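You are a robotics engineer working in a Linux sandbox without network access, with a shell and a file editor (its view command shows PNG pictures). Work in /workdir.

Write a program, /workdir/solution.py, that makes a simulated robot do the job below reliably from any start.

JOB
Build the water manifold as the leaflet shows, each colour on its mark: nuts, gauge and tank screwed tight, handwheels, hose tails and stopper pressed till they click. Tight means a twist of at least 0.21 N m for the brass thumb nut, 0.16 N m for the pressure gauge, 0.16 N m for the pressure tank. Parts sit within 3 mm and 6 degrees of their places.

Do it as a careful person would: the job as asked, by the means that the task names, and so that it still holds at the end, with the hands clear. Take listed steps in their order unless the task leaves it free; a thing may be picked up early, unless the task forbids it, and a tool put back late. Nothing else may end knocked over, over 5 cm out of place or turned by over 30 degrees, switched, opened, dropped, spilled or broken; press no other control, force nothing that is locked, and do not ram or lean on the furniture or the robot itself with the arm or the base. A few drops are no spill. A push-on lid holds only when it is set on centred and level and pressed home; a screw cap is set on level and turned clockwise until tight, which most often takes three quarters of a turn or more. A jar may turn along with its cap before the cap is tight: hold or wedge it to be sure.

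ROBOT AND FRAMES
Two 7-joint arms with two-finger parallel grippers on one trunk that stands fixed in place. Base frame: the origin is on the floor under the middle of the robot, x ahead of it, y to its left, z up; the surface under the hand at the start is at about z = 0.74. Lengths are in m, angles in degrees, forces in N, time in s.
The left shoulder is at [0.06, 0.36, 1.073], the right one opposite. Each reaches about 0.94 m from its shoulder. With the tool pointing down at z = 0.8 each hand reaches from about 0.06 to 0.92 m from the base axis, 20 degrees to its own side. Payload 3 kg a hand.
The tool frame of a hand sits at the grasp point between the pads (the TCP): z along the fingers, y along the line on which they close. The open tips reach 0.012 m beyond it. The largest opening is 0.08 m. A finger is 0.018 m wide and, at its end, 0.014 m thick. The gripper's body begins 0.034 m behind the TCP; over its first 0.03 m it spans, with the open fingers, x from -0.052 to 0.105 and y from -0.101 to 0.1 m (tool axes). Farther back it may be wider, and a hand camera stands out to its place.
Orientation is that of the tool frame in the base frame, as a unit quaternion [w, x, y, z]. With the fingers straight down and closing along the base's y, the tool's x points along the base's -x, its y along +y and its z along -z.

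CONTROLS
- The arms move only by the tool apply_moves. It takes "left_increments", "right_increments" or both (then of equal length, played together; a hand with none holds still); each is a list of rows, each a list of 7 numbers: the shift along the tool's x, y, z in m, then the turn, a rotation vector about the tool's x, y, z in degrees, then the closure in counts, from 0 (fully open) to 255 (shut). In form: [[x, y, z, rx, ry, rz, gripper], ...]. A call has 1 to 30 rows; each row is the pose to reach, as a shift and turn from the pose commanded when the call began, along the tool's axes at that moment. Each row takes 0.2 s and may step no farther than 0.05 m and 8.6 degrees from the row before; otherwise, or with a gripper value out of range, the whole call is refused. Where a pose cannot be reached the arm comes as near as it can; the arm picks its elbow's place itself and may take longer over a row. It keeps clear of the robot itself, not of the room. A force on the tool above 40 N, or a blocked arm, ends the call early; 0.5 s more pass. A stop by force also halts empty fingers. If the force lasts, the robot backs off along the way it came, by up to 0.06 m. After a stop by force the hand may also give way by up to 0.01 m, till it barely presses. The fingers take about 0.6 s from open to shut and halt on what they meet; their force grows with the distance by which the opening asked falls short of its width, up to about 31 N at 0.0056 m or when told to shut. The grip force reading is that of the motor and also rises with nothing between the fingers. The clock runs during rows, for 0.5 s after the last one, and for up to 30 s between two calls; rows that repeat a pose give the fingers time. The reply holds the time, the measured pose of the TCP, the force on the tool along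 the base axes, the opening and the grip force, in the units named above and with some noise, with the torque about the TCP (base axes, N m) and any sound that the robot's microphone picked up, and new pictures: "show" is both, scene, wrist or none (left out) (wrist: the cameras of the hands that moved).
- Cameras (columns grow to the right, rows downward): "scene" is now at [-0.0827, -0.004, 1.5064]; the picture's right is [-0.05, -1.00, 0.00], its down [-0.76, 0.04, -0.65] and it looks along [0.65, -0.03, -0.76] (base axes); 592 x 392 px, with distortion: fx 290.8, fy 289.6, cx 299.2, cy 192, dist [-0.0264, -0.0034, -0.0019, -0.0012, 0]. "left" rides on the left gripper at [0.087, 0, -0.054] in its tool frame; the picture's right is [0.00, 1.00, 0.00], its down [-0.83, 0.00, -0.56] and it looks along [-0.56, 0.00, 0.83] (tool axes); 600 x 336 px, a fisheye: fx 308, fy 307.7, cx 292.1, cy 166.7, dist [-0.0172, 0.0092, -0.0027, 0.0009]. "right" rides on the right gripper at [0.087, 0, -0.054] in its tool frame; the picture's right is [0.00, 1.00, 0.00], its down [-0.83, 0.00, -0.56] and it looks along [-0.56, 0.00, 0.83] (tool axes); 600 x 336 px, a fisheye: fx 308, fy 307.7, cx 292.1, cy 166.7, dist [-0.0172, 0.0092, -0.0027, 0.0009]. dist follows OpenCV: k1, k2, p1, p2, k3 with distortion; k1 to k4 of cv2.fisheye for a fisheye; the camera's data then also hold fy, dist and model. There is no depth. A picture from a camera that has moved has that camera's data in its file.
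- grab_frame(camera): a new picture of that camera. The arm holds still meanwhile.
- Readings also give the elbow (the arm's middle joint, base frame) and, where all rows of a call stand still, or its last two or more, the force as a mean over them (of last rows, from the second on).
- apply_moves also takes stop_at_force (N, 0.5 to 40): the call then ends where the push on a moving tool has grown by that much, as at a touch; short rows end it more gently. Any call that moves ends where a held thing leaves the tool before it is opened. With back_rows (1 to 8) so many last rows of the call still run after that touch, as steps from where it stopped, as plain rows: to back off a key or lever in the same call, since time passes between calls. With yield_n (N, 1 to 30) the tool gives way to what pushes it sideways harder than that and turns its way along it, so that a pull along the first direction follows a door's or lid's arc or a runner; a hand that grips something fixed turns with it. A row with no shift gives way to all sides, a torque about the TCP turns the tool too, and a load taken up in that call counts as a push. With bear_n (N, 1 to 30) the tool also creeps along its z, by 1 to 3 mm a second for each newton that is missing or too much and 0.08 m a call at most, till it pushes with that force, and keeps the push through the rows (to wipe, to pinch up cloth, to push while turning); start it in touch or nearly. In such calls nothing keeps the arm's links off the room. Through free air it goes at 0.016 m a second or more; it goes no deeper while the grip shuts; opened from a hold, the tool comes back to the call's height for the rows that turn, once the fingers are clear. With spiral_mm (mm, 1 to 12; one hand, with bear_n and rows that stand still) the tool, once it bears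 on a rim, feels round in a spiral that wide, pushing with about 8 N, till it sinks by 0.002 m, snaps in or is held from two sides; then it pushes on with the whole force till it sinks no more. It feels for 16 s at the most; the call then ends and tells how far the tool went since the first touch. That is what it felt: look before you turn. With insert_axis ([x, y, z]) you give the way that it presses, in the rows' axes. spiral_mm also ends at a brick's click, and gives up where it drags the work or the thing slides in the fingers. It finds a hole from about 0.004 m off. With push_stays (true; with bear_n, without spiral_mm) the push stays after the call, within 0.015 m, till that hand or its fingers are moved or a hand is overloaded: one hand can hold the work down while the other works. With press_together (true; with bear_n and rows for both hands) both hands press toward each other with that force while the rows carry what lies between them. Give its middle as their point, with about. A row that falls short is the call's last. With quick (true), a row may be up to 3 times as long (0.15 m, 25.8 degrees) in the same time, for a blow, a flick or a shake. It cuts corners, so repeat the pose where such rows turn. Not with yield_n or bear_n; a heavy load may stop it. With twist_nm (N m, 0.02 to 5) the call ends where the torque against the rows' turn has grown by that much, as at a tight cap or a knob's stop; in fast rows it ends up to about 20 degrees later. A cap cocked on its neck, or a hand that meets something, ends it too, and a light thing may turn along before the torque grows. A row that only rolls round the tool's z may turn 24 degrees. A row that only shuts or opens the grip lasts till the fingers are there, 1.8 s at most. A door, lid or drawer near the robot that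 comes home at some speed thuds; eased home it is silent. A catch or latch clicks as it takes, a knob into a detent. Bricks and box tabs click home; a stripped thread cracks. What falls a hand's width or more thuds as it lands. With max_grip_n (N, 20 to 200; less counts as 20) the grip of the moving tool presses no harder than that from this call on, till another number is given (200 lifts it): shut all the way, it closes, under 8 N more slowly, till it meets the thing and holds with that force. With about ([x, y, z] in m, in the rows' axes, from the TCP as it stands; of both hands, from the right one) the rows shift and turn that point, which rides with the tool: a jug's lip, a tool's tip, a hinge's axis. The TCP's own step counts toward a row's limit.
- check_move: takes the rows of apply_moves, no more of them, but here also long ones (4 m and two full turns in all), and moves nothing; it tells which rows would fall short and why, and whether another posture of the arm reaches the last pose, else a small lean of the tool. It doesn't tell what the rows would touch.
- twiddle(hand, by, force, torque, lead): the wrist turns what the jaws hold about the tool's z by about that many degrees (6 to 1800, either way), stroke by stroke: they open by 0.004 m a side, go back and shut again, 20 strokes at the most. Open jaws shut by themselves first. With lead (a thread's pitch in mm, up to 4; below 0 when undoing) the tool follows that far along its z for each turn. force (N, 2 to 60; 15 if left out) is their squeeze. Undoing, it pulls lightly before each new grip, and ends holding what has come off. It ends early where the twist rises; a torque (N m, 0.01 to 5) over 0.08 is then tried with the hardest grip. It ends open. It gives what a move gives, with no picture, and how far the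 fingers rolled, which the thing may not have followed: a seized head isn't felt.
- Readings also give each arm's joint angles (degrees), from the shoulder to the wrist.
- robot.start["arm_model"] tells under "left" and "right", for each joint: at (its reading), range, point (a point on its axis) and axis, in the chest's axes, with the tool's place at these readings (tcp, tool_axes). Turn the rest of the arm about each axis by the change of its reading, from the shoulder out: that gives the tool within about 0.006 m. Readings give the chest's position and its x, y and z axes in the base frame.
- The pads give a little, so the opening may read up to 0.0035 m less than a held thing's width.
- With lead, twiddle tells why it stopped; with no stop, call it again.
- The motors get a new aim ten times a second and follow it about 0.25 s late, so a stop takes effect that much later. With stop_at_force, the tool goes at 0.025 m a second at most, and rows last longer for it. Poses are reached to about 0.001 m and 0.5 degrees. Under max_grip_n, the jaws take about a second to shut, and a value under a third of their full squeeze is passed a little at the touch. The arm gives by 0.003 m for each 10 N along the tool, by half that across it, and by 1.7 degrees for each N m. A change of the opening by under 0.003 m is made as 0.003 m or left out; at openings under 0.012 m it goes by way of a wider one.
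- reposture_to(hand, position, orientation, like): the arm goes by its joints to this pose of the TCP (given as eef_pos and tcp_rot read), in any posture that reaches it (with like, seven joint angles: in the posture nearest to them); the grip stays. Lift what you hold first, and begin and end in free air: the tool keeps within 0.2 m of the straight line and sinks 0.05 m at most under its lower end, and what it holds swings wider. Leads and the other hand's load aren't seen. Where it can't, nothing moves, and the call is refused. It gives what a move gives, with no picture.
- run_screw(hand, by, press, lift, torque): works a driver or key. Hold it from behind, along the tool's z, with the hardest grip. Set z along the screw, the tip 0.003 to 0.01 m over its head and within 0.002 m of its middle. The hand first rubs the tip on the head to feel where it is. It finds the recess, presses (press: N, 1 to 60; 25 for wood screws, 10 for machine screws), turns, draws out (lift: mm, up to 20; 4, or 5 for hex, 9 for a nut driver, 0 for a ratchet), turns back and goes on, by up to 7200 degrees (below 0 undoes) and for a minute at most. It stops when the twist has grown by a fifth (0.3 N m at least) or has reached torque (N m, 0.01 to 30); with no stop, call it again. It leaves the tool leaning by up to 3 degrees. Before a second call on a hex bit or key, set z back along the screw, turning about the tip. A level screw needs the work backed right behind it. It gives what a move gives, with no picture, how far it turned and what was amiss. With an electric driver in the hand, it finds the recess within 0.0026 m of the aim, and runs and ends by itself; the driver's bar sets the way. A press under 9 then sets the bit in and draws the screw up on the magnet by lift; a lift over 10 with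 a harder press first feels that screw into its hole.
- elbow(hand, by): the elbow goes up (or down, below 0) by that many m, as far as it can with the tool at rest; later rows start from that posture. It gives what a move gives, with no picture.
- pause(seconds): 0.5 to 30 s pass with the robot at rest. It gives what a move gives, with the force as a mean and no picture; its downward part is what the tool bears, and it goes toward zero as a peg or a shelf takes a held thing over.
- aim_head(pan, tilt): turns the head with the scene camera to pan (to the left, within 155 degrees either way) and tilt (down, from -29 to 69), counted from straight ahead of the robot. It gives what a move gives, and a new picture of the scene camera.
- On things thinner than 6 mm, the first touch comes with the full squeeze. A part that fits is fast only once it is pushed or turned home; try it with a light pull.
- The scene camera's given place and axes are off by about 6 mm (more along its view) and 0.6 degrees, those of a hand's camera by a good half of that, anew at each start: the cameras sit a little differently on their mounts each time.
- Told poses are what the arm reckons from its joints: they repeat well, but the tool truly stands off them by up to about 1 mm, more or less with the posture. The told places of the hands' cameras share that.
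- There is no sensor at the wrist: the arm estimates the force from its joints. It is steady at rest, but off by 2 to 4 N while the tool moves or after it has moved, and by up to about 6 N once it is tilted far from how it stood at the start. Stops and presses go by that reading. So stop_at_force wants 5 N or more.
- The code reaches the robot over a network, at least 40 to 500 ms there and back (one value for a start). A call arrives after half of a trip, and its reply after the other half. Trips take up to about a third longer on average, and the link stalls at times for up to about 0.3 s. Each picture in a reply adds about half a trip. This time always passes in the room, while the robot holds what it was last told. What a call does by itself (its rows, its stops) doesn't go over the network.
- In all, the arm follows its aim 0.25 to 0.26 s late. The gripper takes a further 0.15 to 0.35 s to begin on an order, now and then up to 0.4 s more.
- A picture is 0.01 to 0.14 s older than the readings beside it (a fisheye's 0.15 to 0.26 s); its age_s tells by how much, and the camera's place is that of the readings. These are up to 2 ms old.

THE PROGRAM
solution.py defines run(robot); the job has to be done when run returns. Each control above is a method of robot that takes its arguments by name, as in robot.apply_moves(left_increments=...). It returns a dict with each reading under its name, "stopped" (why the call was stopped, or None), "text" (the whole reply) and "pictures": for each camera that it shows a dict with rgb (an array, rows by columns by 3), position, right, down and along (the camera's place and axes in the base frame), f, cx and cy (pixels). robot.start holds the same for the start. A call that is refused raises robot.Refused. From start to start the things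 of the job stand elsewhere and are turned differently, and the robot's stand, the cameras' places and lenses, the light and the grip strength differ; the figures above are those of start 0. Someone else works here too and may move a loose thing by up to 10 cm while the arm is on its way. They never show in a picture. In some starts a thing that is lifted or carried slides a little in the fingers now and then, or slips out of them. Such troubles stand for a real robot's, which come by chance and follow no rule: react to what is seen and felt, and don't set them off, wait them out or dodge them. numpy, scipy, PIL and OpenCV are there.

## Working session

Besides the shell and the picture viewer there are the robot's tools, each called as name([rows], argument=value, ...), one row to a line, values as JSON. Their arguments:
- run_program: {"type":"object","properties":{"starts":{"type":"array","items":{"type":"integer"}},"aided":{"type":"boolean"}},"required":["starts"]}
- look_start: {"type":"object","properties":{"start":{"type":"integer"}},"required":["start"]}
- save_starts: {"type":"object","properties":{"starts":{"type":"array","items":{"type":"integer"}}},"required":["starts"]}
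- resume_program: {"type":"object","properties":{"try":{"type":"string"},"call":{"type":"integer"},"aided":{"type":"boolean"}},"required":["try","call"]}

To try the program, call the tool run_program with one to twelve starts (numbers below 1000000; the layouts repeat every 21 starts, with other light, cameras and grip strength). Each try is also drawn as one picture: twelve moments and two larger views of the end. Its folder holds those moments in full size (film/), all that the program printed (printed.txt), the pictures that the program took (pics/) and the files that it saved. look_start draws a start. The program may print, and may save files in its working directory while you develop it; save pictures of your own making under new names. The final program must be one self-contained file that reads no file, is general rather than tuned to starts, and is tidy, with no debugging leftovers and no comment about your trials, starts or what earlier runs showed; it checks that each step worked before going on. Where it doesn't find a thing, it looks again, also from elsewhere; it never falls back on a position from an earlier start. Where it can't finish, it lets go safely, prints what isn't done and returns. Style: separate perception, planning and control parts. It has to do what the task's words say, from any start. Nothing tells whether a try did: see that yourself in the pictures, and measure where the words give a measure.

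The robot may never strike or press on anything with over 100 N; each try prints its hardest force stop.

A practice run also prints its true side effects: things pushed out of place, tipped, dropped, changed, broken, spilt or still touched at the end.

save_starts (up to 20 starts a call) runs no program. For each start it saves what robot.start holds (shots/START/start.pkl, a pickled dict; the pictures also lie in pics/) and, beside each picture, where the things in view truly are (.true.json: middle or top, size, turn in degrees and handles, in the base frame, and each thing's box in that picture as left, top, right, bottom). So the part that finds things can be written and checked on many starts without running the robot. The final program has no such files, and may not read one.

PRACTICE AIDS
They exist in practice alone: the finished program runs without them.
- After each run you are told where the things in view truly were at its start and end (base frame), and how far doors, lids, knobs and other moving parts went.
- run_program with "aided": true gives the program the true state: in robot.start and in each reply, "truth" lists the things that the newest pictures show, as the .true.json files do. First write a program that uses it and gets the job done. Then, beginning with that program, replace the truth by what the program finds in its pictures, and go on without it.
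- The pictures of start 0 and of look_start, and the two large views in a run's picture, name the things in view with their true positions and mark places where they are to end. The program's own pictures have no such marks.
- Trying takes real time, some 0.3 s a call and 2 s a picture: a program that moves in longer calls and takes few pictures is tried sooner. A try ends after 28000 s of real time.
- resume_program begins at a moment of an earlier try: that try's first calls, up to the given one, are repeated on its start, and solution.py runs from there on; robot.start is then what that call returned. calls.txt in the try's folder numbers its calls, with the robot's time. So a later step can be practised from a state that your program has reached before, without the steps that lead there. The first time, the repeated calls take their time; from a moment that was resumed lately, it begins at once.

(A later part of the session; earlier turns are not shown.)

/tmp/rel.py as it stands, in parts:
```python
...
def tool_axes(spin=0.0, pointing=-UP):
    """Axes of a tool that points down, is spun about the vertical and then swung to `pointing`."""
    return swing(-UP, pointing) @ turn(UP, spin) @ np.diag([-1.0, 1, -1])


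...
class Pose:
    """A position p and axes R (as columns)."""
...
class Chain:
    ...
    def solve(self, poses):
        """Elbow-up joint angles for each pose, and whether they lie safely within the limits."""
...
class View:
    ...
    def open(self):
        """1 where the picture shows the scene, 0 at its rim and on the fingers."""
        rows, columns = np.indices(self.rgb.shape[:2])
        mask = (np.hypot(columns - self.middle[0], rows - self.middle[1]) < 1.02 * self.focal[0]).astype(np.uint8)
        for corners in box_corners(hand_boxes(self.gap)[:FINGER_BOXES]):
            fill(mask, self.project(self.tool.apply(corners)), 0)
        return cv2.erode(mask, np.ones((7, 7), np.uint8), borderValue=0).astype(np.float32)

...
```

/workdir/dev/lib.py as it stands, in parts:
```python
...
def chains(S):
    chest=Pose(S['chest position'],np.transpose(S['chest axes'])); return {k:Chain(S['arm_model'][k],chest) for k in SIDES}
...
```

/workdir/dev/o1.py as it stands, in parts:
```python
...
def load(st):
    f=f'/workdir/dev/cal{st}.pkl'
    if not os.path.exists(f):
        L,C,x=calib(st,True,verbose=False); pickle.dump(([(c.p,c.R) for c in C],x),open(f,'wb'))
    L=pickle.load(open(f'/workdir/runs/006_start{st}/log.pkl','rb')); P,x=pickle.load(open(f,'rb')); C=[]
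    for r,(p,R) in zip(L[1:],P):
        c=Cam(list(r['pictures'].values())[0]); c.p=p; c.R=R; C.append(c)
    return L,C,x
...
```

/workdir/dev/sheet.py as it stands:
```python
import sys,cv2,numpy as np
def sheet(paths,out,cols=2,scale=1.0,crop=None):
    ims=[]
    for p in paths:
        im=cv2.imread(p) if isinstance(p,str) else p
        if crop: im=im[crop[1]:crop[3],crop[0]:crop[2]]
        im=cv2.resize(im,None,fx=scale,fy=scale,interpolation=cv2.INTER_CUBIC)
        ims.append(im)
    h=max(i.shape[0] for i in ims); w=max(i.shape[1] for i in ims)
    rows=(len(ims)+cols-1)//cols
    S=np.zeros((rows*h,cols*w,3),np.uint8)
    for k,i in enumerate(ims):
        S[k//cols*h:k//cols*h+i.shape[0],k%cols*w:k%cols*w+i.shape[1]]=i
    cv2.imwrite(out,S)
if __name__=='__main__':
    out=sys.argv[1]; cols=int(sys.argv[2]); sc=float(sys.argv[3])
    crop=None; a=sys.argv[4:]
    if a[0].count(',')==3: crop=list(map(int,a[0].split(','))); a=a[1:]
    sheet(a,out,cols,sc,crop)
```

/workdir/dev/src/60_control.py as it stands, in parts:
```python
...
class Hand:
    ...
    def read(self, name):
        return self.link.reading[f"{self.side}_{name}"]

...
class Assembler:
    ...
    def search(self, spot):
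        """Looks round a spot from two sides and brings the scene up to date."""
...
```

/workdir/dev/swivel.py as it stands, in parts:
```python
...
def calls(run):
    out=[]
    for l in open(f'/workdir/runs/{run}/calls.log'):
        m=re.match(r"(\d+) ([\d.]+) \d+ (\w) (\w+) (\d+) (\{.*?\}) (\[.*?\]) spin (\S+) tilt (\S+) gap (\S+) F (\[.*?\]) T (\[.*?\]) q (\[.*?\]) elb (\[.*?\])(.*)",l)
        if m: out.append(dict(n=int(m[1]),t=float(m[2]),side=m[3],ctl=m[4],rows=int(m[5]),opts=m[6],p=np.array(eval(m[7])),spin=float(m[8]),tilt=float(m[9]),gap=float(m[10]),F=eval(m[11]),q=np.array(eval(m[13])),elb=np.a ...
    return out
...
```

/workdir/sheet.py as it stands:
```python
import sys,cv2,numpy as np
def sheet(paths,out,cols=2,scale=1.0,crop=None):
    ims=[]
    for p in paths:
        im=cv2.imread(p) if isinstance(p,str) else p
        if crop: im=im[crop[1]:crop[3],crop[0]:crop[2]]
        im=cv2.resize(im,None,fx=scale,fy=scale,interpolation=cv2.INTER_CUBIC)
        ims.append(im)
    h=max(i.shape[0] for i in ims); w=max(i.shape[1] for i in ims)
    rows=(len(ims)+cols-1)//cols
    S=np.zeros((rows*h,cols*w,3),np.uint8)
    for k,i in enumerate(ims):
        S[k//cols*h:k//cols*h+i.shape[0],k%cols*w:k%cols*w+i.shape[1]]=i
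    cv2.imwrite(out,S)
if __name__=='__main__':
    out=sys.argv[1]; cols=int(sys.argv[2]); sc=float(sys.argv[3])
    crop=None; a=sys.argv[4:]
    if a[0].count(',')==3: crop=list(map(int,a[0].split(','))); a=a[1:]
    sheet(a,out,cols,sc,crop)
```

run_program(starts=[93,91,99,100,89,95], aided=true)

```text
start 93: the program ran to its end; ended at 1369 s after 581 calls; force stops 0; side effects: none; picture: runs/026_start93/film.png
truly, at the start (base frame, m): manifold block middle [0.612, -0.176, 0.789], turned -89.0 degrees; valve cartridge middle [0.589, -0.501, 0.779], turned -106.0 degrees; valve cartridge middle [0.502, -0.591, 0.779], turned -138.0 degrees; valve cartridge middle [0.638, 0.098, 0.779], turned 106.0 degrees; valve cartridge middle [0.492, 0.145, 0.779], turned -176.0 degrees; keeper plate middle [0.482, -0.178, 0.759], turned -89.0 degrees; valve handwheel middle [0.446, -0.504, 0.756], turned -122.0 degrees; hose tail middle [0.465, -0.363, 0.759], turned -15.0 degrees; valve handwheel middle [0.755, -0.531, 0.756], turned 110.0 degrees; hose tail middle [0.644, -0.566, 0.759], turned -40.0 degrees; valve handwheel middle [0.74, 0.173, 0.756], turned -107.0 degrees; hose tail middle [0.573, 0.062, 0.759], turned 148.0 degrees; valve handwheel middle [0.764, 0.232, 0.753], turned -156.0 degrees; blanking stopper middle [0.715, 0.288, 0.749], turned -128.0 degrees; brass thumb nut middle [0.543, 0.274, 0.748], turned -53.0 degrees; brass thumb nut middle [0.572, -0.592, 0.757], turned 168.0 degrees
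truly, at the end (base frame, m): manifold block middle [0.609, -0.176, 0.789], turned -89.0 degrees; valve cartridge middle [0.579, -0.099, 0.805], turned -66.0 degrees; valve cartridge middle [0.581, -0.15, 0.805], turned -84.0 degrees; keeper plate middle [0.581, -0.176, 0.809], turned -90.0 degrees; valve handwheel middle [0.581, -0.15, 0.835], turned -59.0 degrees; hose tail middle [0.641, -0.149, 0.806], turned -165.0 degrees; valve handwheel middle [0.579, -0.099, 0.835], turned -166.0 degrees; hose tail middle [0.64, -0.097, 0.806], turned -152.0 degrees; valve handwheel middle [0.582, -0.202, 0.835], turned -157.0 degrees; hose tail middle [0.641, -0.201, 0.806], turned 151.0 degrees; valve handwheel middle [0.583, -0.254, 0.835], turned 161.0 degrees; blanking stopper middle [0.642, -0.253, 0.794], turned 13.0 degrees; brass thumb nut middle [0.579, -0.042, 0.82], turned -151.0 degrees; brass thumb nut middle [0.583, -0.31, 0.82], turned 120.0 degrees; pressure gauge middle [0.639, -0.041, 0.812], turned -119.0 degrees; pressure tank middle [0.643, -0.309, 0.843], turned -20.0 degrees
The manifold is built.

start 91: the program ran to its end; ended at 1285 s after 570 calls; force stops 0; side effects: none; picture: runs/026_start91/film.png
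truly, at the start (base frame, m): manifold block middle [0.605, -0.06, 0.789], turned -90.0 degrees; valve cartridge middle [0.508, -0.52, 0.756], turned -40.0 degrees; valve cartridge middle [0.769, -0.415, 0.77], turned -76.0 degrees; valve cartridge middle [0.427, 0.35, 0.779], turned -131.0 degrees; valve cartridge middle [0.591, 0.243, 0.779], turned 118.0 degrees; keeper plate middle [0.475, -0.06, 0.759], turned -90.0 degrees; valve handwheel middle [0.658, -0.437, 0.756], turned -74.0 degrees; hose tail middle [0.475, -0.411, 0.759], turned -99.0 degrees; valve handwheel middle [0.419, -0.336, 0.754], turned 172.0 degrees; hose tail middle [0.434, -0.434, 0.759], turned -108.0 degrees; valve handwheel middle [0.418, 0.063, 0.753], turned -50.0 degrees; hose tail middle [0.399, 0.106, 0.75], turned -134.0 degrees; valve handwheel middle [0.511, 0.195, 0.756], turned 14.0 degrees; blanking stopper middle [0.68, 0.344, 0.758], turned 111.0 degrees; brass thumb nut middle [0.581, 0.372, 0.75], turned -149.0 degrees; brass thumb nut middle [0.697, -0.49, 0.75], turned -99.0 degrees
truly, at the end (base frame, m): manifold block middle [0.603, -0.064, 0.789], turned -89.0 degrees; valve cartridge middle [0.576, -0.039, 0.805], turned 76.0 degrees; valve cartridge middle [0.575, 0.013, 0.805], turned -34.0 degrees; valve cartridge middle [0.576, -0.142, 0.805], turned -171.0 degrees; valve cartridge middle [0.576, -0.091, 0.805], turned 77.0 degrees; keeper plate middle [0.576, -0.064, 0.809], turned -90.0 degrees; valve handwheel middle [0.575, 0.013, 0.835], turned -11.0 degrees; hose tail middle [0.635, 0.014, 0.806], turned -161.0 degrees; valve handwheel middle [0.576, -0.039, 0.835], turned 29.0 degrees; hose tail middle [0.635, -0.038, 0.806], turned -141.0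 degrees; valve handwheel middle [0.576, -0.142, 0.835], turned 69.0 degrees; hose tail middle [0.636, -0.09, 0.806], turned 23.0 degrees; valve handwheel middle [0.576, -0.091, 0.835], turned -9.0 degrees; blanking stopper middle [0.636, -0.142, 0.794], turned 132.0 degrees; brass thumb nut middle [0.574, 0.07, 0.82], turned 114.0 degrees; brass thumb nut middle [0.577, -0.198, 0.82], turned -1.0 degrees
The manifold is built.

start 99: the program ran to its end; ended at 1265 s after 552 calls; force stops 0; side effects: none; picture: runs/026_start99/film.png
truly, at the start (base frame, m): manifold block middle [0.507, -0.154, 0.789], turned -89.0 degrees; valve cartridge middle [0.386, -0.343, 0.779], turned 96.0 degrees; valve cartridge middle [0.543, -0.467, 0.779], turned 82.0 degrees; valve cartridge middle [0.413, 0.244, 0.779], turned -84.0 degrees; valve cartridge middle [0.407, 0.11, 0.779], turned -8.0 degrees; keeper plate middle [0.377, -0.156, 0.759], turned -89.0 degrees; valve handwheel middle [0.352, -0.537, 0.756], turned -4.0 degrees; hose tail middle [0.472, -0.536, 0.759], turned 110.0 degrees; valve handwheel middle [0.544, -0.532, 0.756], turned 116.0 degrees; hose tail middle [0.793, -0.498, 0.751], turned -177.0 degrees; valve handwheel middle [0.319, -0.078, 0.753], turned -129.0 degrees; hose tail middle [0.37, 0.254, 0.76], turned -52.0 degrees; valve handwheel middle [0.525, 0.246, 0.756], turned -73.0 degrees; blanking stopper middle [0.609, 0.25, 0.758], turned 56.0 degrees; brass thumb nut middle [0.464, 0.091, 0.757], turned -40.0 degrees; brass thumb nut middle [0.314, -0.37, 0.748], turned 142.0 degrees
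truly, at the end (base frame, m): manifold block middle [0.505, -0.155, 0.789], turned -89.0 degrees; valve cartridge middle [0.476, -0.078, 0.805], turned 126.0 degrees; keeper plate middle [0.478, -0.156, 0.809], turned -89.0 degrees; valve handwheel middle [0.477, -0.13, 0.835], turned 36.0 degrees; hose tail middle [0.537, -0.129, 0.806], turned -167.0 degrees; valve handwheel middle [0.476, -0.078, 0.835], turned -127.0 degrees; hose tail middle [0.536, -0.077, 0.806], turned 155.0 degrees; valve handwheel middle [0.479, -0.234, 0.835], turned 78.0 degrees; hose tail middle [0.538, -0.181, 0.806], turned 149.0 degrees; valve handwheel middle [0.478, -0.181, 0.835], turned -97.0 degrees; blanking stopper middle [0.539, -0.233, 0.794], turned 148.0 degrees; brass thumb nut middle [0.474, -0.022, 0.82], turned -11.0 degrees; brass thumb nut middle [0.48, -0.29, 0.82], turned 72.0 degrees; pressure gauge middle [0.534, -0.021, 0.812], turned 88.0 degrees; pressure tank middle [0.54, -0.289, 0.843], turned -26.0 degrees
The manifold is built.

start 100: the program ran to its end; ended at 1165 s after 560 calls; force stops 0; side effects: none; picture: runs/026_start100/film.png
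truly, at the start (base frame, m): manifold block middle [0.442, -0.024, 0.789], turned -90.0 degrees; valve cartridge middle [0.577, -0.494, 0.756], turned -88.0 degrees; valve cartridge middle [0.29, -0.219, 0.779], turned -32.0 degrees; valve cartridge middle [0.651, 0.317, 0.755], turned 85.0 degrees; valve cartridge middle [0.55, 0.374, 0.779], turned -15.0 degrees; keeper plate middle [0.312, -0.024, 0.759], turned -90.0 degrees; valve handwheel middle [0.502, -0.451, 0.753], turned 141.0 degrees; hose tail middle [0.483, -0.291, 0.759], turned -15.0 degrees; valve handwheel middle [0.461, -0.242, 0.756], turned -21.0 degrees; hose tail middle [0.464, -0.392, 0.759], turned -91.0 degrees; valve handwheel middle [0.328, 0.183, 0.756], turned 167.0 degrees; hose tail middle [0.272, 0.165, 0.76], turned -141.0 degrees; valve handwheel middle [0.336, 0.278, 0.756], turned -164.0 degrees; blanking stopper middle [0.277, 0.362, 0.758], turned -90.0 degrees; brass thumb nut middle [0.478, 0.352, 0.757], turned 100.0 degrees; brass thumb nut middle [0.311, -0.412, 0.757], turned -158.0 degrees
truly, at the end (base frame, m): manifold block middle [0.441, -0.026, 0.789], turned -89.0 degrees; valve cartridge middle [0.413, 0.0, 0.805], turned 24.0 degrees; valve cartridge middle [0.412, 0.051, 0.805], turned 8.0 degrees; valve cartridge middle [0.415, -0.105, 0.805], turned 36.0 degrees; valve cartridge middle [0.414, -0.053, 0.805], turned -84.0 degrees; keeper plate middle [0.413, -0.025, 0.809], turned -89.0 degrees; valve handwheel middle [0.413, 0.0, 0.835], turned -100.0 degrees; hose tail middle [0.472, 0.052, 0.806], turned -142.0 degrees; valve handwheel middle [0.412, 0.051, 0.835], turned 69.0 degrees; hose tail middle [0.473, 0.0, 0.806], turned -142.0 degrees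; valve handwheel middle [0.414, -0.053, 0.835], turned 161.0 degrees; hose tail middle [0.473, -0.052, 0.806], turned 172.0 degrees; valve handwheel middle [0.338, 0.277, 0.756], turned -164.0 degrees; blanking stopper middle [0.474, -0.104, 0.794], turned 144.0 degrees; brass thumb nut middle [0.412, 0.108, 0.82], turned 71.0 degrees; brass thumb nut middle [0.414, -0.16, 0.82], turned -59.0 degrees
Stopped: the red handwheel at +78 mm along the block did not go home.
The left hand could not get clear: the robot refused a move: row 1 steps farther than a row can; nothing moved.
Not done: red handwheel at +78 mm along the block; pressure gauge at -134 mm along the block; pressure tank at +134 mm along the block.

start 89: the program ran to its end; ended at 1315 s after 582 calls; force stops 0; side effects: none; picture: runs/026_start89/film.png
truly, at the start (base frame, m): manifold block middle [0.515, 0.012, 0.789], turned -90.0 degrees; valve cartridge middle [0.315, -0.167, 0.77], turned -7.0 degrees; valve cartridge middle [0.635, -0.365, 0.779], turned -65.0 degrees; valve cartridge middle [0.649, 0.417, 0.779], turned 75.0 degrees; valve cartridge middle [0.377, 0.213, 0.779], turned -101.0 degrees; keeper plate middle [0.385, 0.012, 0.759], turned -90.0 degrees; valve handwheel middle [0.461, -0.416, 0.753], turned 71.0 degrees; hose tail middle [0.348, -0.332, 0.759], turned -5.0 degrees; valve handwheel middle [0.311, -0.262, 0.748], turned 87.0 degrees; hose tail middle [0.314, -0.385, 0.751], turned 129.0 degrees; valve handwheel middle [0.396, 0.404, 0.756], turned 123.0 degrees; hose tail middle [0.32, 0.085, 0.751], turned 116.0 degrees; valve handwheel middle [0.543, 0.422, 0.756], turned -1.0 degrees; blanking stopper middle [0.538, 0.293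, 0.758], turned -137.0 degrees; brass thumb nut middle [0.553, 0.361, 0.757], turned 111.0 degrees; brass thumb nut middle [0.418, -0.347, 0.757], turned -3.0 degrees
truly, at the end (base frame, m): manifold block middle [0.517, 0.008, 0.789], turned -90.0 degrees; valve cartridge middle [0.49, 0.086, 0.805], turned -1.0 degrees; valve cartridge middle [0.489, 0.034, 0.805], turned -33.0 degrees; valve cartridge middle [0.489, -0.018, 0.805], turned -120.0 degrees; keeper plate middle [0.489, 0.007, 0.809], turned -90.0 degrees; valve handwheel middle [0.489, 0.034, 0.835], turned -151.0 degrees; hose tail middle [0.549, 0.034, 0.806], turned -167.0 degrees; valve handwheel middle [0.49, 0.086, 0.835], turned 120.0 degrees; hose tail middle [0.549, 0.086, 0.806], turned -27.0 degrees; valve handwheel middle [0.489, -0.07, 0.835], turned 89.0 degrees; hose tail middle [0.549, -0.018, 0.806], turned 145.0 degrees; valve handwheel middle [0.489, -0.018, 0.835], turned -46.0 degrees; blanking stopper middle [0.549, -0.07, 0.794], turned 117.0 degrees; brass thumb nut middle [0.489, 0.142, 0.82], turned 58.0 degrees; brass thumb nut middle [0.489, -0.126, 0.82], turned 86.0 degrees; pressure gauge middle [0.549, 0.142, 0.812], turned 83.0 degrees
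The manifold is built.

start 95: the program ran to its end; ended at 1479 s after 676 calls; force stops 0; side effects: none; picture: runs/026_start95/film.png
truly, at the start (base frame, m): manifold block middle [0.505, -0.11, 0.789], turned -90.0 degrees; valve cartridge middle [0.583, -0.513, 0.779], turned 73.0 degrees; valve cartridge middle [0.481, -0.503, 0.779], turned -154.0 degrees; valve cartridge middle [0.436, 0.132, 0.779], turned -14.0 degrees; valve cartridge middle [0.377, 0.307, 0.779], turned -37.0 degrees; keeper plate middle [0.375, -0.11, 0.759], turned -90.0 degrees; valve handwheel middle [0.309, -0.325, 0.75], turned 15.0 degrees; hose tail middle [0.538, -0.504, 0.759], turned 110.0 degrees; valve handwheel middle [0.422, -0.459, 0.756], turned 90.0 degrees; hose tail middle [0.399, -0.387, 0.759], turned 124.0 degrees; valve handwheel middle [0.438, 0.304, 0.756], turned -170.0 degrees; hose tail middle [0.523, 0.325, 0.752], turned 28.0 degrees; valve handwheel middle [0.569, 0.224, 0.756], turned -79.0 degrees; blanking stopper middle [0.621, 0.295, 0.758], turned 80.0 degrees; brass thumb nut middle [0.345, 0.245, 0.757], turned -47.0 degrees; brass thumb nut middle [0.362, -0.503, 0.757], turned -48.0 degrees
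truly, at the end (base frame, m): manifold block middle [0.505, -0.111, 0.789], turned -90.0 degrees; valve cartridge middle [0.478, -0.085, 0.805], turned -5.0 degrees; valve cartridge middle [0.477, -0.034, 0.805], turned -91.0 degrees; valve cartridge middle [0.477, -0.137, 0.805], turned -31.0 degrees; valve cartridge middle [0.478, -0.19, 0.805], turned 167.0 degrees; keeper plate middle [0.477, -0.113, 0.809], turned -90.0 degrees; valve handwheel middle [0.478, -0.085, 0.835], turned 127.0 degrees; hose tail middle [0.537, -0.085, 0.806], turned -139.0 degrees; valve handwheel middle [0.477, -0.034, 0.835], turned -152.0 degrees; hose tail middle [0.537, -0.033, 0.806], turned -152.0 degrees; valve handwheel middle [0.478, -0.19, 0.835], turned 149.0 degrees; hose tail middle [0.537, -0.137, 0.806], turned 147.0 degrees; valve handwheel middle [0.477, -0.137, 0.835], turned -98.0 degrees; blanking stopper middle [0.538, -0.189, 0.794], turned 146.0 degrees; brass thumb nut middle [0.478, -0.245, 0.82], turned -89.0 degrees; brass thumb nut middle [0.476, 0.022, 0.82], turned -46.0 degrees
The manifold is built.
```

```bash
cd /workdir; for s in 93 91 99 89 95; do echo == $s; grep SETBACK runs/026_start$s/log.txt | cut -c1-160; done; echo; grep -n "SETBACK" runs/026_start100/log.txt | head -8 | cut -c1-200; L=$(grep -n "refused" runs/026_start100/log.txt | head -1 | cut -d: -f1); sed -n "$((L-14)),$((L+8))p" runs/026_start100/log.txt | cut -c1-260; tail -8 runs/026_start100/calls.log | cut -c1-420
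```

```text
== 93
  35    48 SETBACK in looking the arm cannot get there
== 91
 509  1125 SETBACK the hand met something
== 99
== 89
== 95
  73   142 SETBACK the blue cartridge slipped out of the hand
  99   192 SETBACK the blue cartridge slipped out of the hand
 142   271 SETBACK the red cartridge slipped out of the hand
 171   320 SETBACK the red cartridge slipped out of the hand
 342   766 SETBACK the fingers missed the blue hose tail

89: 158   313 SETBACK the fingers missed the thumb nut
272: 488  1096 SETBACK the hand met something
273: 488  1096 SETBACK in recovery the robot refused a move: row 1 steps farther than a row can; nothing moved
275: 489  1096 SETBACK the robot refused a move: row 1 steps farther than a row can; nothing moved
276: 489  1096 SETBACK in recovery the robot refused a move: row 1 steps farther than a row can; nothing moved
278: 490  1096 SETBACK the robot refused a move: row 1 steps farther than a row can; nothing moved
279: 490  1096 SETBACK in recovery the robot refused a move: row 1 steps farther than a row can; nothing moved
281: 491  1096 SETBACK the robot refused a move: row 1 steps farther than a row can; nothing moved
 470  1065 height 29.1 entered 29.3 off [ 0.49 -1.22]
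 470  1065 height 29.1 entered 29.3 off [ 0.49 -1.22]
 471  1067 aim L  (0.413 -0.053 0.854) spin -60 tilt 0 open 0 cost 3
 473  1069 block ag 0.95 n 156 [-0.63 -0.15 -0.12] 0.02
 473  1069 slot red handwheel at +26 mm along the block ag 0.72 n 61 share 0.97 [0.21 0.13 2.54]
 475  1073 press from 1.1
 476  1077    > apply_moves {'stop_at_force': 34} stopped in row 18 (left hand): the force on the tool changed by as much as was asked; the commanded pose now lies on the row's line, as far  ['heard: snap']
 476  1077 press to -0.3 1
 477  1078 ===== red handwheel at +78 mm along the block real 2470
 477  1078 aim L red handwheel t0 y55 (0.334 0.276 0.764) spin -15 tilt 0 open 49 cost 12
 482  1086 confirm red handwheel ag 0.76 share 0.99 shift [ 2.18 -0.73  0.01]
 482  1086 pick L red handwheel t0 y-4 (0.337 0.276 0.764) spin -45 tilt 0 open 49 cost 11
 488  1096    > apply_moves {'stop_at_force': 8}  ["left hand out of reach, approached as far as the arm can: row 1 (row 1: the arm would meet the robot's body; short by 0.004 m and 0.0 degrees)"]
 488  1096 SETBACK the hand met something
 488  1096 SETBACK in recovery the robot refused a move: row 1 steps farther than a row can; nothing moved
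 488  1096 aim L red handwheel t0 y-4 (0.337 0.276 0.764) spin -30 tilt 0 open 49 cost 10
 489  1096 SETBACK the robot refused a move: row 1 steps farther than a row can; nothing moved
 489  1096 SETBACK in recovery the robot refused a move: row 1 steps farther than a row can; nothing moved
 489  1096 aim L red handwheel t0 y-4 (0.337 0.276 0.764) spin -15 tilt 0 open 49 cost 11
 490  1096 SETBACK the robot refused a move: row 1 steps farther than a row can; nothing moved
 490  1096 SETBACK in recovery the robot refused a move: row 1 steps farther than a row can; nothing moved
 490  1096 aim L red handwheel t0 y-4 (0.337 0.276 0.764) spin -60 tilt 0 open 49 cost 11
 491  1096 SETBACK the robot refused a move: row 1 steps farther than a row can; nothing moved
477 1078.1 2470 l apply_moves 1 {} [0.4121, -0.0541, 0.8785] spin -60.3 tilt 0.6 gap 0.0 F [3.1, 0.4, 0.4] T [-0.2, 0.32, -0.11] q [26.3, 17.7, 22.8, 128.7, -10.9, 35.4, -3.2] elb [0.1971, 0.257, 1.3509]  []
479 1081.1 2475 l apply_moves 2 {} [0.4114, -0.0537, 0.9606] spin -60.3 tilt 0.2 gap 0.0488 F [-0.9, 1.3, 0.6] T [-0.28, -0.12, -0.14] q [24.4, 8.1, 25.5, 126.9, -4.6, 46.0, -7.4] elb [0.153, 0.279, 1.3752]  []
480 1083.5 2477 l reposture_to 0 {'position': [0.33410706247787664, 0.276339642170948, 0.96], 'orientation': [-5.929286117630388e-07, 0.13052619222291706, 0.9914448613725949, -1.1448343591684387e-06], 'like': [16.963463485739613, -39.652668120611786, 0.0, 172.73457893780264, -0.0009682887148212805, 46.91314917195742, 1.9499622828269023]} [0.3341, 0.2765, 0.9603] spin -15.3 tilt 0.1 gap 0.0488 F [1.5, 1.0, 2.6] T [-0.
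482 1086.0 2483 l apply_moves 6 {} [0.3347, 0.2757, 0.8342] spin -14.9 tilt 0.1 gap 0.0488 F [1.4, 1.4, 3.6] T [-0.35, 0.16, 0.03] q [-29.9, -12.9, 60.4, 173.5, 41.5, 16.9, -25.4] elb [0.0689, 0.283, 1.39]  []
484 1089.6 2489 l apply_moves 3 {} [0.334, 0.2758, 0.9595] spin -14.7 tilt 0.1 gap 0.0488 F [0.8, 2.5, 1.3] T [-0.22, 0.06, -0.12] q [-18.1, -49.0, 42.6, 170.6, 38.0, 56.0, -25.3] elb [-0.1119, 0.245, 1.3262]  []
485 1091.7 2491 l reposture_to 0 {'position': [0.3372851197439229, 0.27572073430478605, 0.96], 'orientation': [-0.00015735883462821877, 0.3826834270801179, 0.9238795197491576, -5.3520829772867905e-05], 'like': [16.89570335836172, -38.78076092649594, 0.0, 172.2101928633062, 0.0047807774667873535, 46.584128722104914, -28.121792789073368]} [0.3372, 0.2759, 0.9602] spin -45.0 tilt 0.1 gap 0.0488 F [0.3, 0.1, 2.2] T [-0.1
487 1095.1 2496 l apply_moves 6 {} [0.3377, 0.2754, 0.8097] spin -45.0 tilt 0.3 gap 0.0488 F [1.4, 1.4, 1.2] T [-0.51, 0.06, -0.05] q [96.3, -2.4, -85.7, 173.8, -19.3, 7.1, -15.2] elb [0.143, 0.3581, 1.389]  []
488 1096.1 2497 l apply_moves 10 {'stop_at_force': 8} [0.3376, 0.2752, 0.8088] spin -45.0 tilt 0.3 gap 0.0488 F [1.5, 2.7, 0.7] T [-0.54, 0.05, -0.1] q [101.8, -2.3, -90.9, 173.8, -18.7, 6.8, -15.5] elb [0.1441, 0.357, 1.389]  ["left hand out of reach, approached as far as the arm can: row 1 (row 1: the arm would meet the robot's body; short by 0.004 m and 0.0 degrees)"]
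```

```bash
cd /workdir; export OMP_NUM_THREADS=1; cat > /tmp/t.py <<'EOF'
exec(open('/workdir/dev/lib.py').read())
C=chains(pickle.load(open('/workdir/shots/79/start.pkl','rb'))); c=C['left']
print(np.degrees(c.range), c.shoulder)
for d in (0.27,0.28,0.29,0.30,0.31,0.32,0.33,0.35):
    P=[Pose(c.shoulder*[1,1,0]+[d*0.96,-d*0.28,z],tool_axes(-30)) for z in (1.0,0.96,0.92,0.88,0.85,0.82,0.79,0.76)]
    J,ok=c.solve(P); print(d,np.degrees(J[:,3]).round(1),np.degrees(J[:,5]).round(0),ok.astype(int))
import re
for f in sorted(glob.glob('/workdir/runs/02[3-6]_*/calls.log')):
    big=[]
    for l in open(f):
        m=re.search(r' q \[(.*?)\]',l); q=[float(x) for x in m.group(1).split(',')]
        if abs(q[2])>50 or 'out of reach' in l: big.append((int(l.split()[0]),l.split()[3],int(q[2]),int(q[3]),'OUT' if 'out of reach' in l else ''))
    if big: print(f.split('/')[3],len(big),big[:9])
EOF
python3 /tmp/t.py
```

```text
[[-164.  164.]
 [ -99.   99.]
 [-164.  164.]
 [   6.  174.]
 [-164.  164.]
 [ -33.  179.]
 [-209.  119.]] [0.06 0.36 1.07]
0.27 [171.6 175.4 178.  179.3 179.2 178.4 176.7 174.3] [58. 49. 38. 27. 17.  8. -1. -9.] [1 1 1 0 0 1 1 1]
0.28 [170.2 173.8 176.3 177.5 177.5 176.6 175.1 172.8] [57. 48. 37. 26. 17.  8.  0. -7.] [1 1 1 1 1 1 1 1]
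0.29 [168.8 172.2 174.6 175.8 175.7 174.9 173.4 171.3] [55. 47. 37. 26. 17.  9.  1. -6.] [1 1 1 1 1 1 1 1]
0.3 [167.3 170.6 172.9 174.  174.  173.2 171.8 169.7] [54. 46. 36. 25. 17.  9.  2. -5.] [1 1 1 1 1 1 1 1]
0.31 [165.8 169.  171.2 172.3 172.2 171.5 170.1 168.1] [53. 45. 35. 25. 17. 10.  3. -4.] [1 1 1 1 1 1 1 1]
0.32 [164.3 167.4 169.5 170.5 170.5 169.8 168.4 166.5] [52. 44. 35. 25. 18. 11.  4. -2.] [1 1 1 1 1 1 1 1]
0.33 [162.7 165.7 167.8 168.8 168.7 168.1 166.8 164.9] [52. 43. 34. 25. 18. 11.  5. -1.] [1 1 1 1 1 1 1 1]
0.35 [159.6 162.4 164.3 165.2 165.2 164.6 163.4 161.6] [50. 42. 34. 25. 19. 12.  6.  1.] [1 1 1 1 1 1 1 1]
023_start22 13 [(148, 'l', 51, 128, ''), (151, 'l', 52, 128, ''), (154, 'l', 51, 128, ''), (158, 'l', 51, 128, ''), (161, 'l', 51, 128, ''), (164, 'l', 51, 128, ''), (166, 'l', 51, 128, ''), (418, 'l', 115, 154, ''), (419, 'l', 123, 149, '')]
023_start32 23 [(146, 'r', 62, 120, ''), (147, 'r', 60, 120, ''), (148, 'r', 56, 119, ''), (149, 'r', 56, 119, ''), (151, 'r', 55, 120, ''), (152, 'r', 54, 120, ''), (154, 'r', 54, 120, ''), (155, 'r', 54, 120, ''), (157, 'r', 54, 120, '')]
023_start44 16 [(192, 'l', 50, 119, ''), (195, 'l', 50, 119, ''), (198, 'l', 51, 119, ''), (202, 'l', 51, 119, ''), (205, 'l', 50, 119, ''), (208, 'l', 51, 119, ''), (211, 'l', 50, 119, ''), (219, 'l', 51, 120, ''), (221, 'l', 60, 119, '')]
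023_start73 1 [(167, 'l', 50, 154, '')]
024_start49 26 [(208, 'r', 67, 124, ''), (209, 'r', 65, 125, ''), (210, 'r', 61, 124, ''), (211, 'r', 61, 124, ''), (213, 'r', 59, 125, ''), (214, 'r', 59, 124, ''), (216, 'r', 58, 124, ''), (217, 'r', 58, 124, ''), (218, 'r', 58, 125, '')]
024_start56 24 [(164, 'l', 55, 147, ''), (167, 'l', 54, 147, ''), (170, 'l', 54, 147, ''), (173, 'l', 54, 147, ''), (175, 'l', 53, 147, ''), (179, 'l', 54, 147, ''), (182, 'l', 54, 147, ''), (212, 'r', -52, 149, ''), (215, 'r', -52, 149, '')]
024_start57 3 [(477, 'l', 55, 110, ''), (480, 'l', 55, 110, ''), (483, 'l', 54, 110, '')]
024_start61 6 [(143, 'r', 54, 119, ''), (144, 'r', 53, 119, ''), (172, 'r', 56, 118, ''), (489, 'l', 53, 121, ''), (492, 'l', 53, 121, ''), (495, 'l', 54, 121, '')]
024_start79 7 [(487, 'l', 61, 173, ''), (492, 'l', 90, 173, ''), (493, 'l', 147, 162, ''), (494, 'l', 147, 162, ''), (495, 'l', 145, 162, ''), (496, 'l', 145, 162, ''), (497, 'l', 127, 168, '')]
025_start44 5 [(71, 'l', 54, 87, ''), (74, 'l', 54, 87, ''), (78, 'l', 54, 87, ''), (115, 'l', 50, 132, ''), (117, 'l', 55, 130, '')]
025_start57 3 [(144, 'r', -66, 137, ''), (147, 'r', -65, 137, ''), (150, 'r', -66, 137, '')]
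025_start73 6 [(72, 'l', 56, 113, ''), (75, 'l', 56, 112, ''), (78, 'l', 55, 112, ''), (122, 'l', 54, 64, ''), (125, 'l', 54, 64, ''), (129, 'l', 53, 64, '')]
025_start79 3 [(117, 'l', 57, 138, ''), (121, 'l', 57, 138, ''), (123, 'l', 57, 138, '')]
026_start100 11 [(182, 'l', 53, 148, ''), (184, 'l', 53, 148, ''), (188, 'l', 53, 148, ''), (192, 'l', 53, 148, ''), (196, 'l', 53, 148, ''), (200, 'l', 53, 148, ''), (446, 'r', -53, 149, ''), (448, 'r', -103, 149, ''), (482, 'l', 60, 173, '')]
026_start89 25 [(149, 'l', 59, 137, ''), (152, 'l', 59, 138, ''), (155, 'l', 58, 138, ''), (159, 'l', 59, 137, ''), (162, 'l', 58, 137, ''), (166, 'l', 58, 137, ''), (169, 'l', 57, 138, ''), (177, 'l', 55, 138, ''), (178, 'l', 73, 138, '')]
026_start91 16 [(190, 'l', 51, 117, ''), (192, 'l', 60, 116, ''), (217, 'r', 61, 126, ''), (218, 'r', 58, 126, ''), (219, 'r', 54, 125, ''), (220, 'r', 54, 125, ''), (222, 'r', 51, 125, ''), (224, 'r', 51, 125, ''), (225, 'r', 51, 125, '')]
026_start93 2 [(339, 'l', 50, 120, ''), (346, 'l', 69, 121, '')]
026_start95 14 [(507, 'r', -52, 173, ''), (515, 'r', -74, 168, ''), (517, 'r', -126, 167, ''), (519, 'r', -72, 134, ''), (520, 'r', -64, 136, ''), (521, 'r', -63, 137, ''), (522, 'r', -63, 137, ''), (523, 'r', -62, 137, ''), (524, 'r', -60, 136, '')]
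026_start99 10 [(155, 'l', 54, 120, ''), (159, 'l', 55, 120, ''), (163, 'l', 54, 120, ''), (165, 'l', 54, 120, ''), (168, 'l', 54, 120, ''), (171, 'l', 53, 120, ''), (174, 'l', 53, 120, ''), (474, 'l', 56, 110, ''), (477, 'l', 55, 110, '')]
```

```bash
cd /workdir; grep -h "out of reach" runs/*/calls.log | sed -E 's/ gap .*elb \[[^]]*\]//' | cut -c1-330 | head -12; grep -l "out of reach" runs/*/calls.log | wc -l; grep -B3 -A3 "SETBACK" runs/026_start91/log.txt | cut -c1-220;  grep -B4 -A4 "fingers missed" runs/026_start100/log.txt runs/026_start95/log.txt -h | cut -c1-220
```

```text
137 318.3 804 r apply_moves 23 {'twist_nm': 0.35} [0.4867, -0.1443, 0.88] spin -141.8 tilt 0.6  ['right hand out of reach, approached as far as the arm can: row 11 (row 11: joint 7 at its end (1 is at the shoulder); short by 0.001 m and 9.0 degrees)']
147 335.4 854 r apply_moves 23 {'twist_nm': 0.35} [0.4869, -0.1435, 0.8761] spin -141.5 tilt 0.9  ['right hand out of reach, approached as far as the arm can: row 2 (row 2: joint 7 at its end (1 is at the shoulder); short by 0.0 m and 8.0 degrees)']
537 1098.9 2409 l apply_moves 9 {'stop_at_force': 7} [0.6349, -0.2049, 0.89] spin 16.0 tilt 0.3  ['left hand out of reach, approached as far as the arm can: row 2 (row 2: the arm is stretched; short by 0.003 m and 0.0 degrees)']
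539 1101.0 2412 l apply_moves 4 {} [0.634, -0.2033, 0.9248] spin 16.0 tilt 0.3  ['left hand out of reach, approached as far as the arm can: row 3 (row 3: the arm is stretched; short by 0.013 m and 0.0 degrees)']
555 1125.8 2457 l apply_moves 2 {} [0.6353, -0.2048, 0.8824] spin -14.1 tilt 0.4  ['left hand out of reach, approached as far as the arm can: row 1 (row 1: the arm is stretched; short by 0.011 m and 1.0 degrees)']
488 1096.1 2497 l apply_moves 10 {'stop_at_force': 8} [0.3376, 0.2752, 0.8088] spin -45.0 tilt 0.3  ["left hand out of reach, approached as far as the arm can: row 1 (row 1: the arm would meet the robot's body; short by 0.004 m and 0.0 degrees)"]
3
 506  1114 confirm pressure tank ag 0.66 share 0.96 shift [-0.5   1.32  0.01]
 506  1114 pick L pressure tank t95 y-42 (0.794 -0.077 0.769) spin 132 tilt 38 open 66 cost 36
 509  1125    > apply_moves {'stop_at_force': 8} stopped in row 5 (left hand): the arm was blocked (forearm on something outside); the commanded pose is now the measured one ['the left forearm leant on something, up to 4
 509  1125 SETBACK the hand met something
 510  1126    > apply_moves {}  ['the left forearm leant on something, up to 7 N']
 516  1137 block ag 0.88 n 106 [ 2.73 -1.53 -1.32] -0.03
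 516  1137 scene: pressure tank [796 -77 765] t95 y-42 MISSING []
 149   297 ===== thumb nut at -134 mm along the block real 650
 149   297 aim L thumb nut t0 y9 (0.477 0.351 0.764) spin -0 tilt 0 open 45 cost 4
 153   304 confirm thumb nut ag 0.76 share 0.83 shift [ 0.19 -0.22 -0.01]
 153   304 pick L thumb nut t0 y-5 (0.477 0.351 0.764) spin 0 tilt 0 open 45 cost 3
 158   313 SETBACK the fingers missed the thumb nut
 163   320 block ag 0.77 n 69 [ 1.2  -1.16  0.51] 0.06
 163   320 scene: pressure tank [585  -8 773] t91 y-120 | pressure gauge [551 184 774] t0 y-104 | blue hose tail [ 483 -291  759] t90 y75 | red hose tail [270 163 759] t88 y129 | blue hose tail [ 464 -392  760] t90 y-1 |
 163   320 aim L thumb nut t0 y-27 (0.544 0.304 0.764) spin 30 tilt 0 open 45 cost 3
 165   325 confirm thumb nut ag 0.80 share 0.88 shift [-0.01 -0.14 -0.01]
--
 333   735 ===== blue hose tail at -78 mm along the block real 1720
 333   735 aim R blue hose tail t89 y-146 (0.416 -0.376 0.765) spin 34 tilt 21 open 28 cost 35
 337   754 confirm blue hose tail ag 0.97 share 0.98 shift [-0.05 -0.06 -0.  ]
 337   754 pick R blue hose tail t90 y-146 (0.415 -0.377 0.767) spin 34 tilt 20 open 28 cost 34
 342   766 SETBACK the fingers missed the blue hose tail
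 347   772 block ag 0.80 n 280 [-0.81  0.66  0.34] 0.1
 347   772 scene: pressure tank [ 633 -149  774] t91 y-164 | pressure gauge [619  71 775] t0 y56 | blue handwheel [ 423 -459  757] t0 y-100 | blue handwheel [ 310 -325  751] t16 y-171 | red handwheel [568 224 757] t0 y73
 347   772 aim R blue hose tail t90 y-146 (0.415 -0.377 0.766) spin -146 tilt 20 open 28 cost 36
 352   790 confirm blue hose tail ag 0.98 share 0.97 shift [ 0.22 -0.63 -0.02]
```

```bash
cd /workdir; grep -h "leant" runs/02[3-9]*/log.txt | cut -c1-330; grep -l "leant" runs/*/log.txt; awk '$1>=504 && $1<=511' runs/026_start91/calls.log | cut -c1-520; sed -n '/pressure tank at/,$p' runs/026_start91/log.txt | cut -c1-200 | head -30; awk '$1>=338 && $1<=343' runs/026_start95/calls.log | cut -c1-320
```

```text
 509  1125    > apply_moves {'stop_at_force': 8} stopped in row 5 (left hand): the arm was blocked (forearm on something outside); the commanded pose is now the measured one ['the left forearm leant on something, up to 43 N']
 510  1126    > apply_moves {}  ['the left forearm leant on something, up to 7 N']
 458  1035    > apply_moves {'stop_at_force': 8}  ['the right forearm leant on something, up to 7 N']
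 459  1036    > apply_moves {}  ['the right forearm leant on something, up to 10 N']
 460  1037    > apply_moves {}  ['the right forearm leant on something, up to 14 N']
 461  1039    > apply_moves {'max_grip_n': 200}  ['the right forearm leant on something, up to 16 N']
 462  1040    > apply_moves {}  ['the right forearm leant on something, up to 8 N']
runs/014_start1/log.txt
runs/026_start91/log.txt
runs/026_start93/log.txt
504 1102.8 2424 l apply_moves 4 {} [0.632, 0.0724, 0.8892] spin 68.7 tilt 0.5 gap 0.0617 F [-0.4, -2.0, -0.5] T [0.19, 0.03, -0.15] q [36.3, 28.9, -10.5, 106.9, 7.7, 44.5, 90.2] elb [0.249, 0.2399, 1.3098]  []
506 1113.6 2444 l apply_moves 14 {} [0.7657, -0.0751, 0.8339] spin -47.1 tilt 25.0 gap 0.0657 F [-0.5, 1.1, 0.8] T [-0.14, 0.0, -0.29] q [29.9, 59.9, 3.4, 67.5, -23.6, 31.2, 1.9] elb [0.3299, 0.1991, 1.1601]  []
508 1123.3 2460 l apply_moves 16 {} [0.7704, -0.0704, 0.8081] spin 131.7 tilt 38.0 gap 0.0657 F [-1.0, 0.7, 1.3] T [-0.13, -0.06, -0.15] q [12.5, 66.0, 23.1, 69.9, -68.4, 16.5, -151.3] elb [0.3649, 0.2589, 1.1321]  []
509 1124.7 2463 l apply_moves 9 {'stop_at_force': 8} [0.7814, -0.0725, 0.8074] spin 132.0 tilt 38.7 gap 0.0657 F [-0.4, 0.2, -1.8] T [-0.12, -0.13, -0.05] q [12.8, 68.3, 23.7, 66.2, -67.3, 17.1, -153.3] elb [0.3661, 0.2559, 1.1191] stopped in row 5 (left hand): the arm was blocked (forearm on something outside); the commanded pose is now the measured one ['the left forearm leant on something, up to 43 N']
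510 1126.2 2465 l apply_moves 4 {} [0.7533, -0.0588, 0.8448] spin 131.8 tilt 38.8 gap 0.0657 F [0.4, -0.1, 0.1] T [-0.03, 0.2, -0.28] q [11.4, 57.4, 21.8, 79.5, -70.4, 14.7, -146.3] elb [0.3552, 0.2689, 1.179]  ['the left forearm leant on something, up to 7 N']
 504  1103 ===== pressure tank at +134 mm along the block real 2425
 504  1103 aim L pressure tank t90 y-44 (0.795 -0.078 0.769) spin -47 tilt 25 open 66 cost 37
 506  1114 confirm pressure tank ag 0.66 share 0.96 shift [-0.5   1.32  0.01]
 506  1114 pick L pressure tank t95 y-42 (0.794 -0.077 0.769) spin 132 tilt 38 open 66 cost 36
 509  1125    > apply_moves {'stop_at_force': 8} stopped in row 5 (left hand): the arm was blocked (forearm on something outside); the commanded pose is now the measured one ['the left forearm leant o
 509  1125 SETBACK the hand met something
 510  1126    > apply_moves {}  ['the left forearm leant on something, up to 7 N']
 516  1137 block ag 0.88 n 106 [ 2.73 -1.53 -1.32] -0.03
 516  1137 scene: pressure tank [796 -77 765] t95 y-42 MISSING []
 516  1137 aim R pressure tank t95 y-42 (0.795 -0.077 0.767) spin -44 tilt 15 open 66 cost 70
 518  1151 confirm pressure tank ag 0.76 share 0.95 shift [-0.77  0.86 -0.02]
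 518  1151 pick L pressure tank t90 y-44 (0.794 -0.076 0.769) spin -46 tilt 25 open 66 cost 38
 526  1171 aim L  (0.500 0.000 0.950) spin -90 tilt 55 open 60 cost 3
 533  1185 load pressure tank firm 0.44 slid 0.42 ag 0.83 n 158 was [ 53.86  -0.   -14.45] [-0.94 -0.    0.34] is [ 50.77  -1.33 -12.4 ] [-0.93 -0.01  0.37]
 537  1194 aim R  (0.637 -0.196 0.878) spin 121 tilt 0 open 64 cost 3
 541  1204 load pressure tank firm 0.43 slid 0.42 ag 0.64 n 56 was [-0.33  0.   87.47] [ 0. -0. -1.] is [ 0.24  0.19 87.97] [ 0.01  0.01 -1.  ]
 541  1204 block ag 0.89 n 48 [ 0.66 -0.42  1.05] -0.06
 543  1208 touch excess -1.4
 544  1210 block ag 0.77 n 10 [ 0.29 -0.89  0.09] -0.0
 544  1210 foot: body ag 0.73 [ 0.25  0.05 86.74] [ 0.03  0.01 -1.  ] was [ 0.25  0.21 86.58] foot 8 of 8 [ 0.64 -0.   86.74]
 546  1213 height 3.6 entered -7.5 off [ 0.06 -0.3 ]
 547  1215 height -7.9 entered -7.5 off [ 0.   -0.71]
 547  1215 height -7.9 entered -7.5 off [ 0.   -0.71]
 547  1215 height -7.9 entered -7.5 off [ 0.   -0.71]
 549  1222 pull rise 0.0 sank 0.3
 551  1225 aim R  (0.638 -0.197 0.874) spin -30 tilt 0 open 60 cost 1
 553  1227 block ag 0.99 n 88 [-1.38  1.18 -0.54] 0.08
 553  1227 slot pressure tank at +134 mm along the block ag 0.67 n 98 share 0.64 [0.3  0.33 3.18]
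 567  1280    > twiddle {'by': 180, 'force': 25, 'torque': 0.22, 'lead': 1.5000000000000002} the twist at the wrist rose to the torque asked for ['fingers rolled: 64.0', 'strokes: 3']
 568  1281 block ag 0.84 n 70 [ 0.26 -1.93  0.35] -0.17
339 760.5 1759 r apply_moves 3 {} [0.4286, -0.3692, 0.8109] spin 33.9 tilt 20.4 gap 0.0271 F [0.3, -0.3, 1.1] T [0.06, -0.09, -0.09] q [22.3, 11.6, -19.6, 149.6, -11.4, 37.6, -21.3] elb [0.2002, -0.3331, 1.3671]  []
340 763.2 1762 r apply_moves 10 {'stop_at_force': 8} [0.4149, -0.3772, 0.7672] spin 33.9 tilt 20.4 gap 0.0271 F [-0.5, 0.9, 1.6] T [-0.03, -0.21, -0.04] q [23.2, 18.9, -20.7, 150.8, -8.6, 29.2, -23.3] elb [0.2328, -0.318, 1.347]  []
341 764.8 1763 r apply_moves 2 {'max_grip_n': 200} [0.4149, -0.3773, 0.7673] spin 34.0 tilt 20.5 gap 0.0193 F [-0.7, 0.4, 1.1] T [0.01, -0.14, 0.0] q [22.7, 18.9, -20.4, 150.6, -8.0, 29.5, -24.1] elb [0.2331, -0.319, 1.3471]  []
342 766.1 1765 r apply_moves 2 {} [0.4149, -0.3773, 0.7673] spin 34.0 tilt 20.5 gap 0.0274 F [-0.8, 0.5, 1.2] T [0.0, -0.14, 0.01] q [22.7, 18.9, -20.4, 150.6, -8.0, 29.5, -24.1] elb [0.2331, -0.319, 1.3471]  []
343 767.6 1766 r apply_moves 4 {} [0.43, -0.3677, 0.8146] spin 34.0 tilt 20.5 gap 0.0274 F [-0.3, 0.3, 0.6] T [-0.06, -0.08, -0.22] q [24.2, 11.2, -21.3, 149.3, -10.1, 38.4, -22.5] elb [0.197, -0.3309, 1.3681]  []
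```

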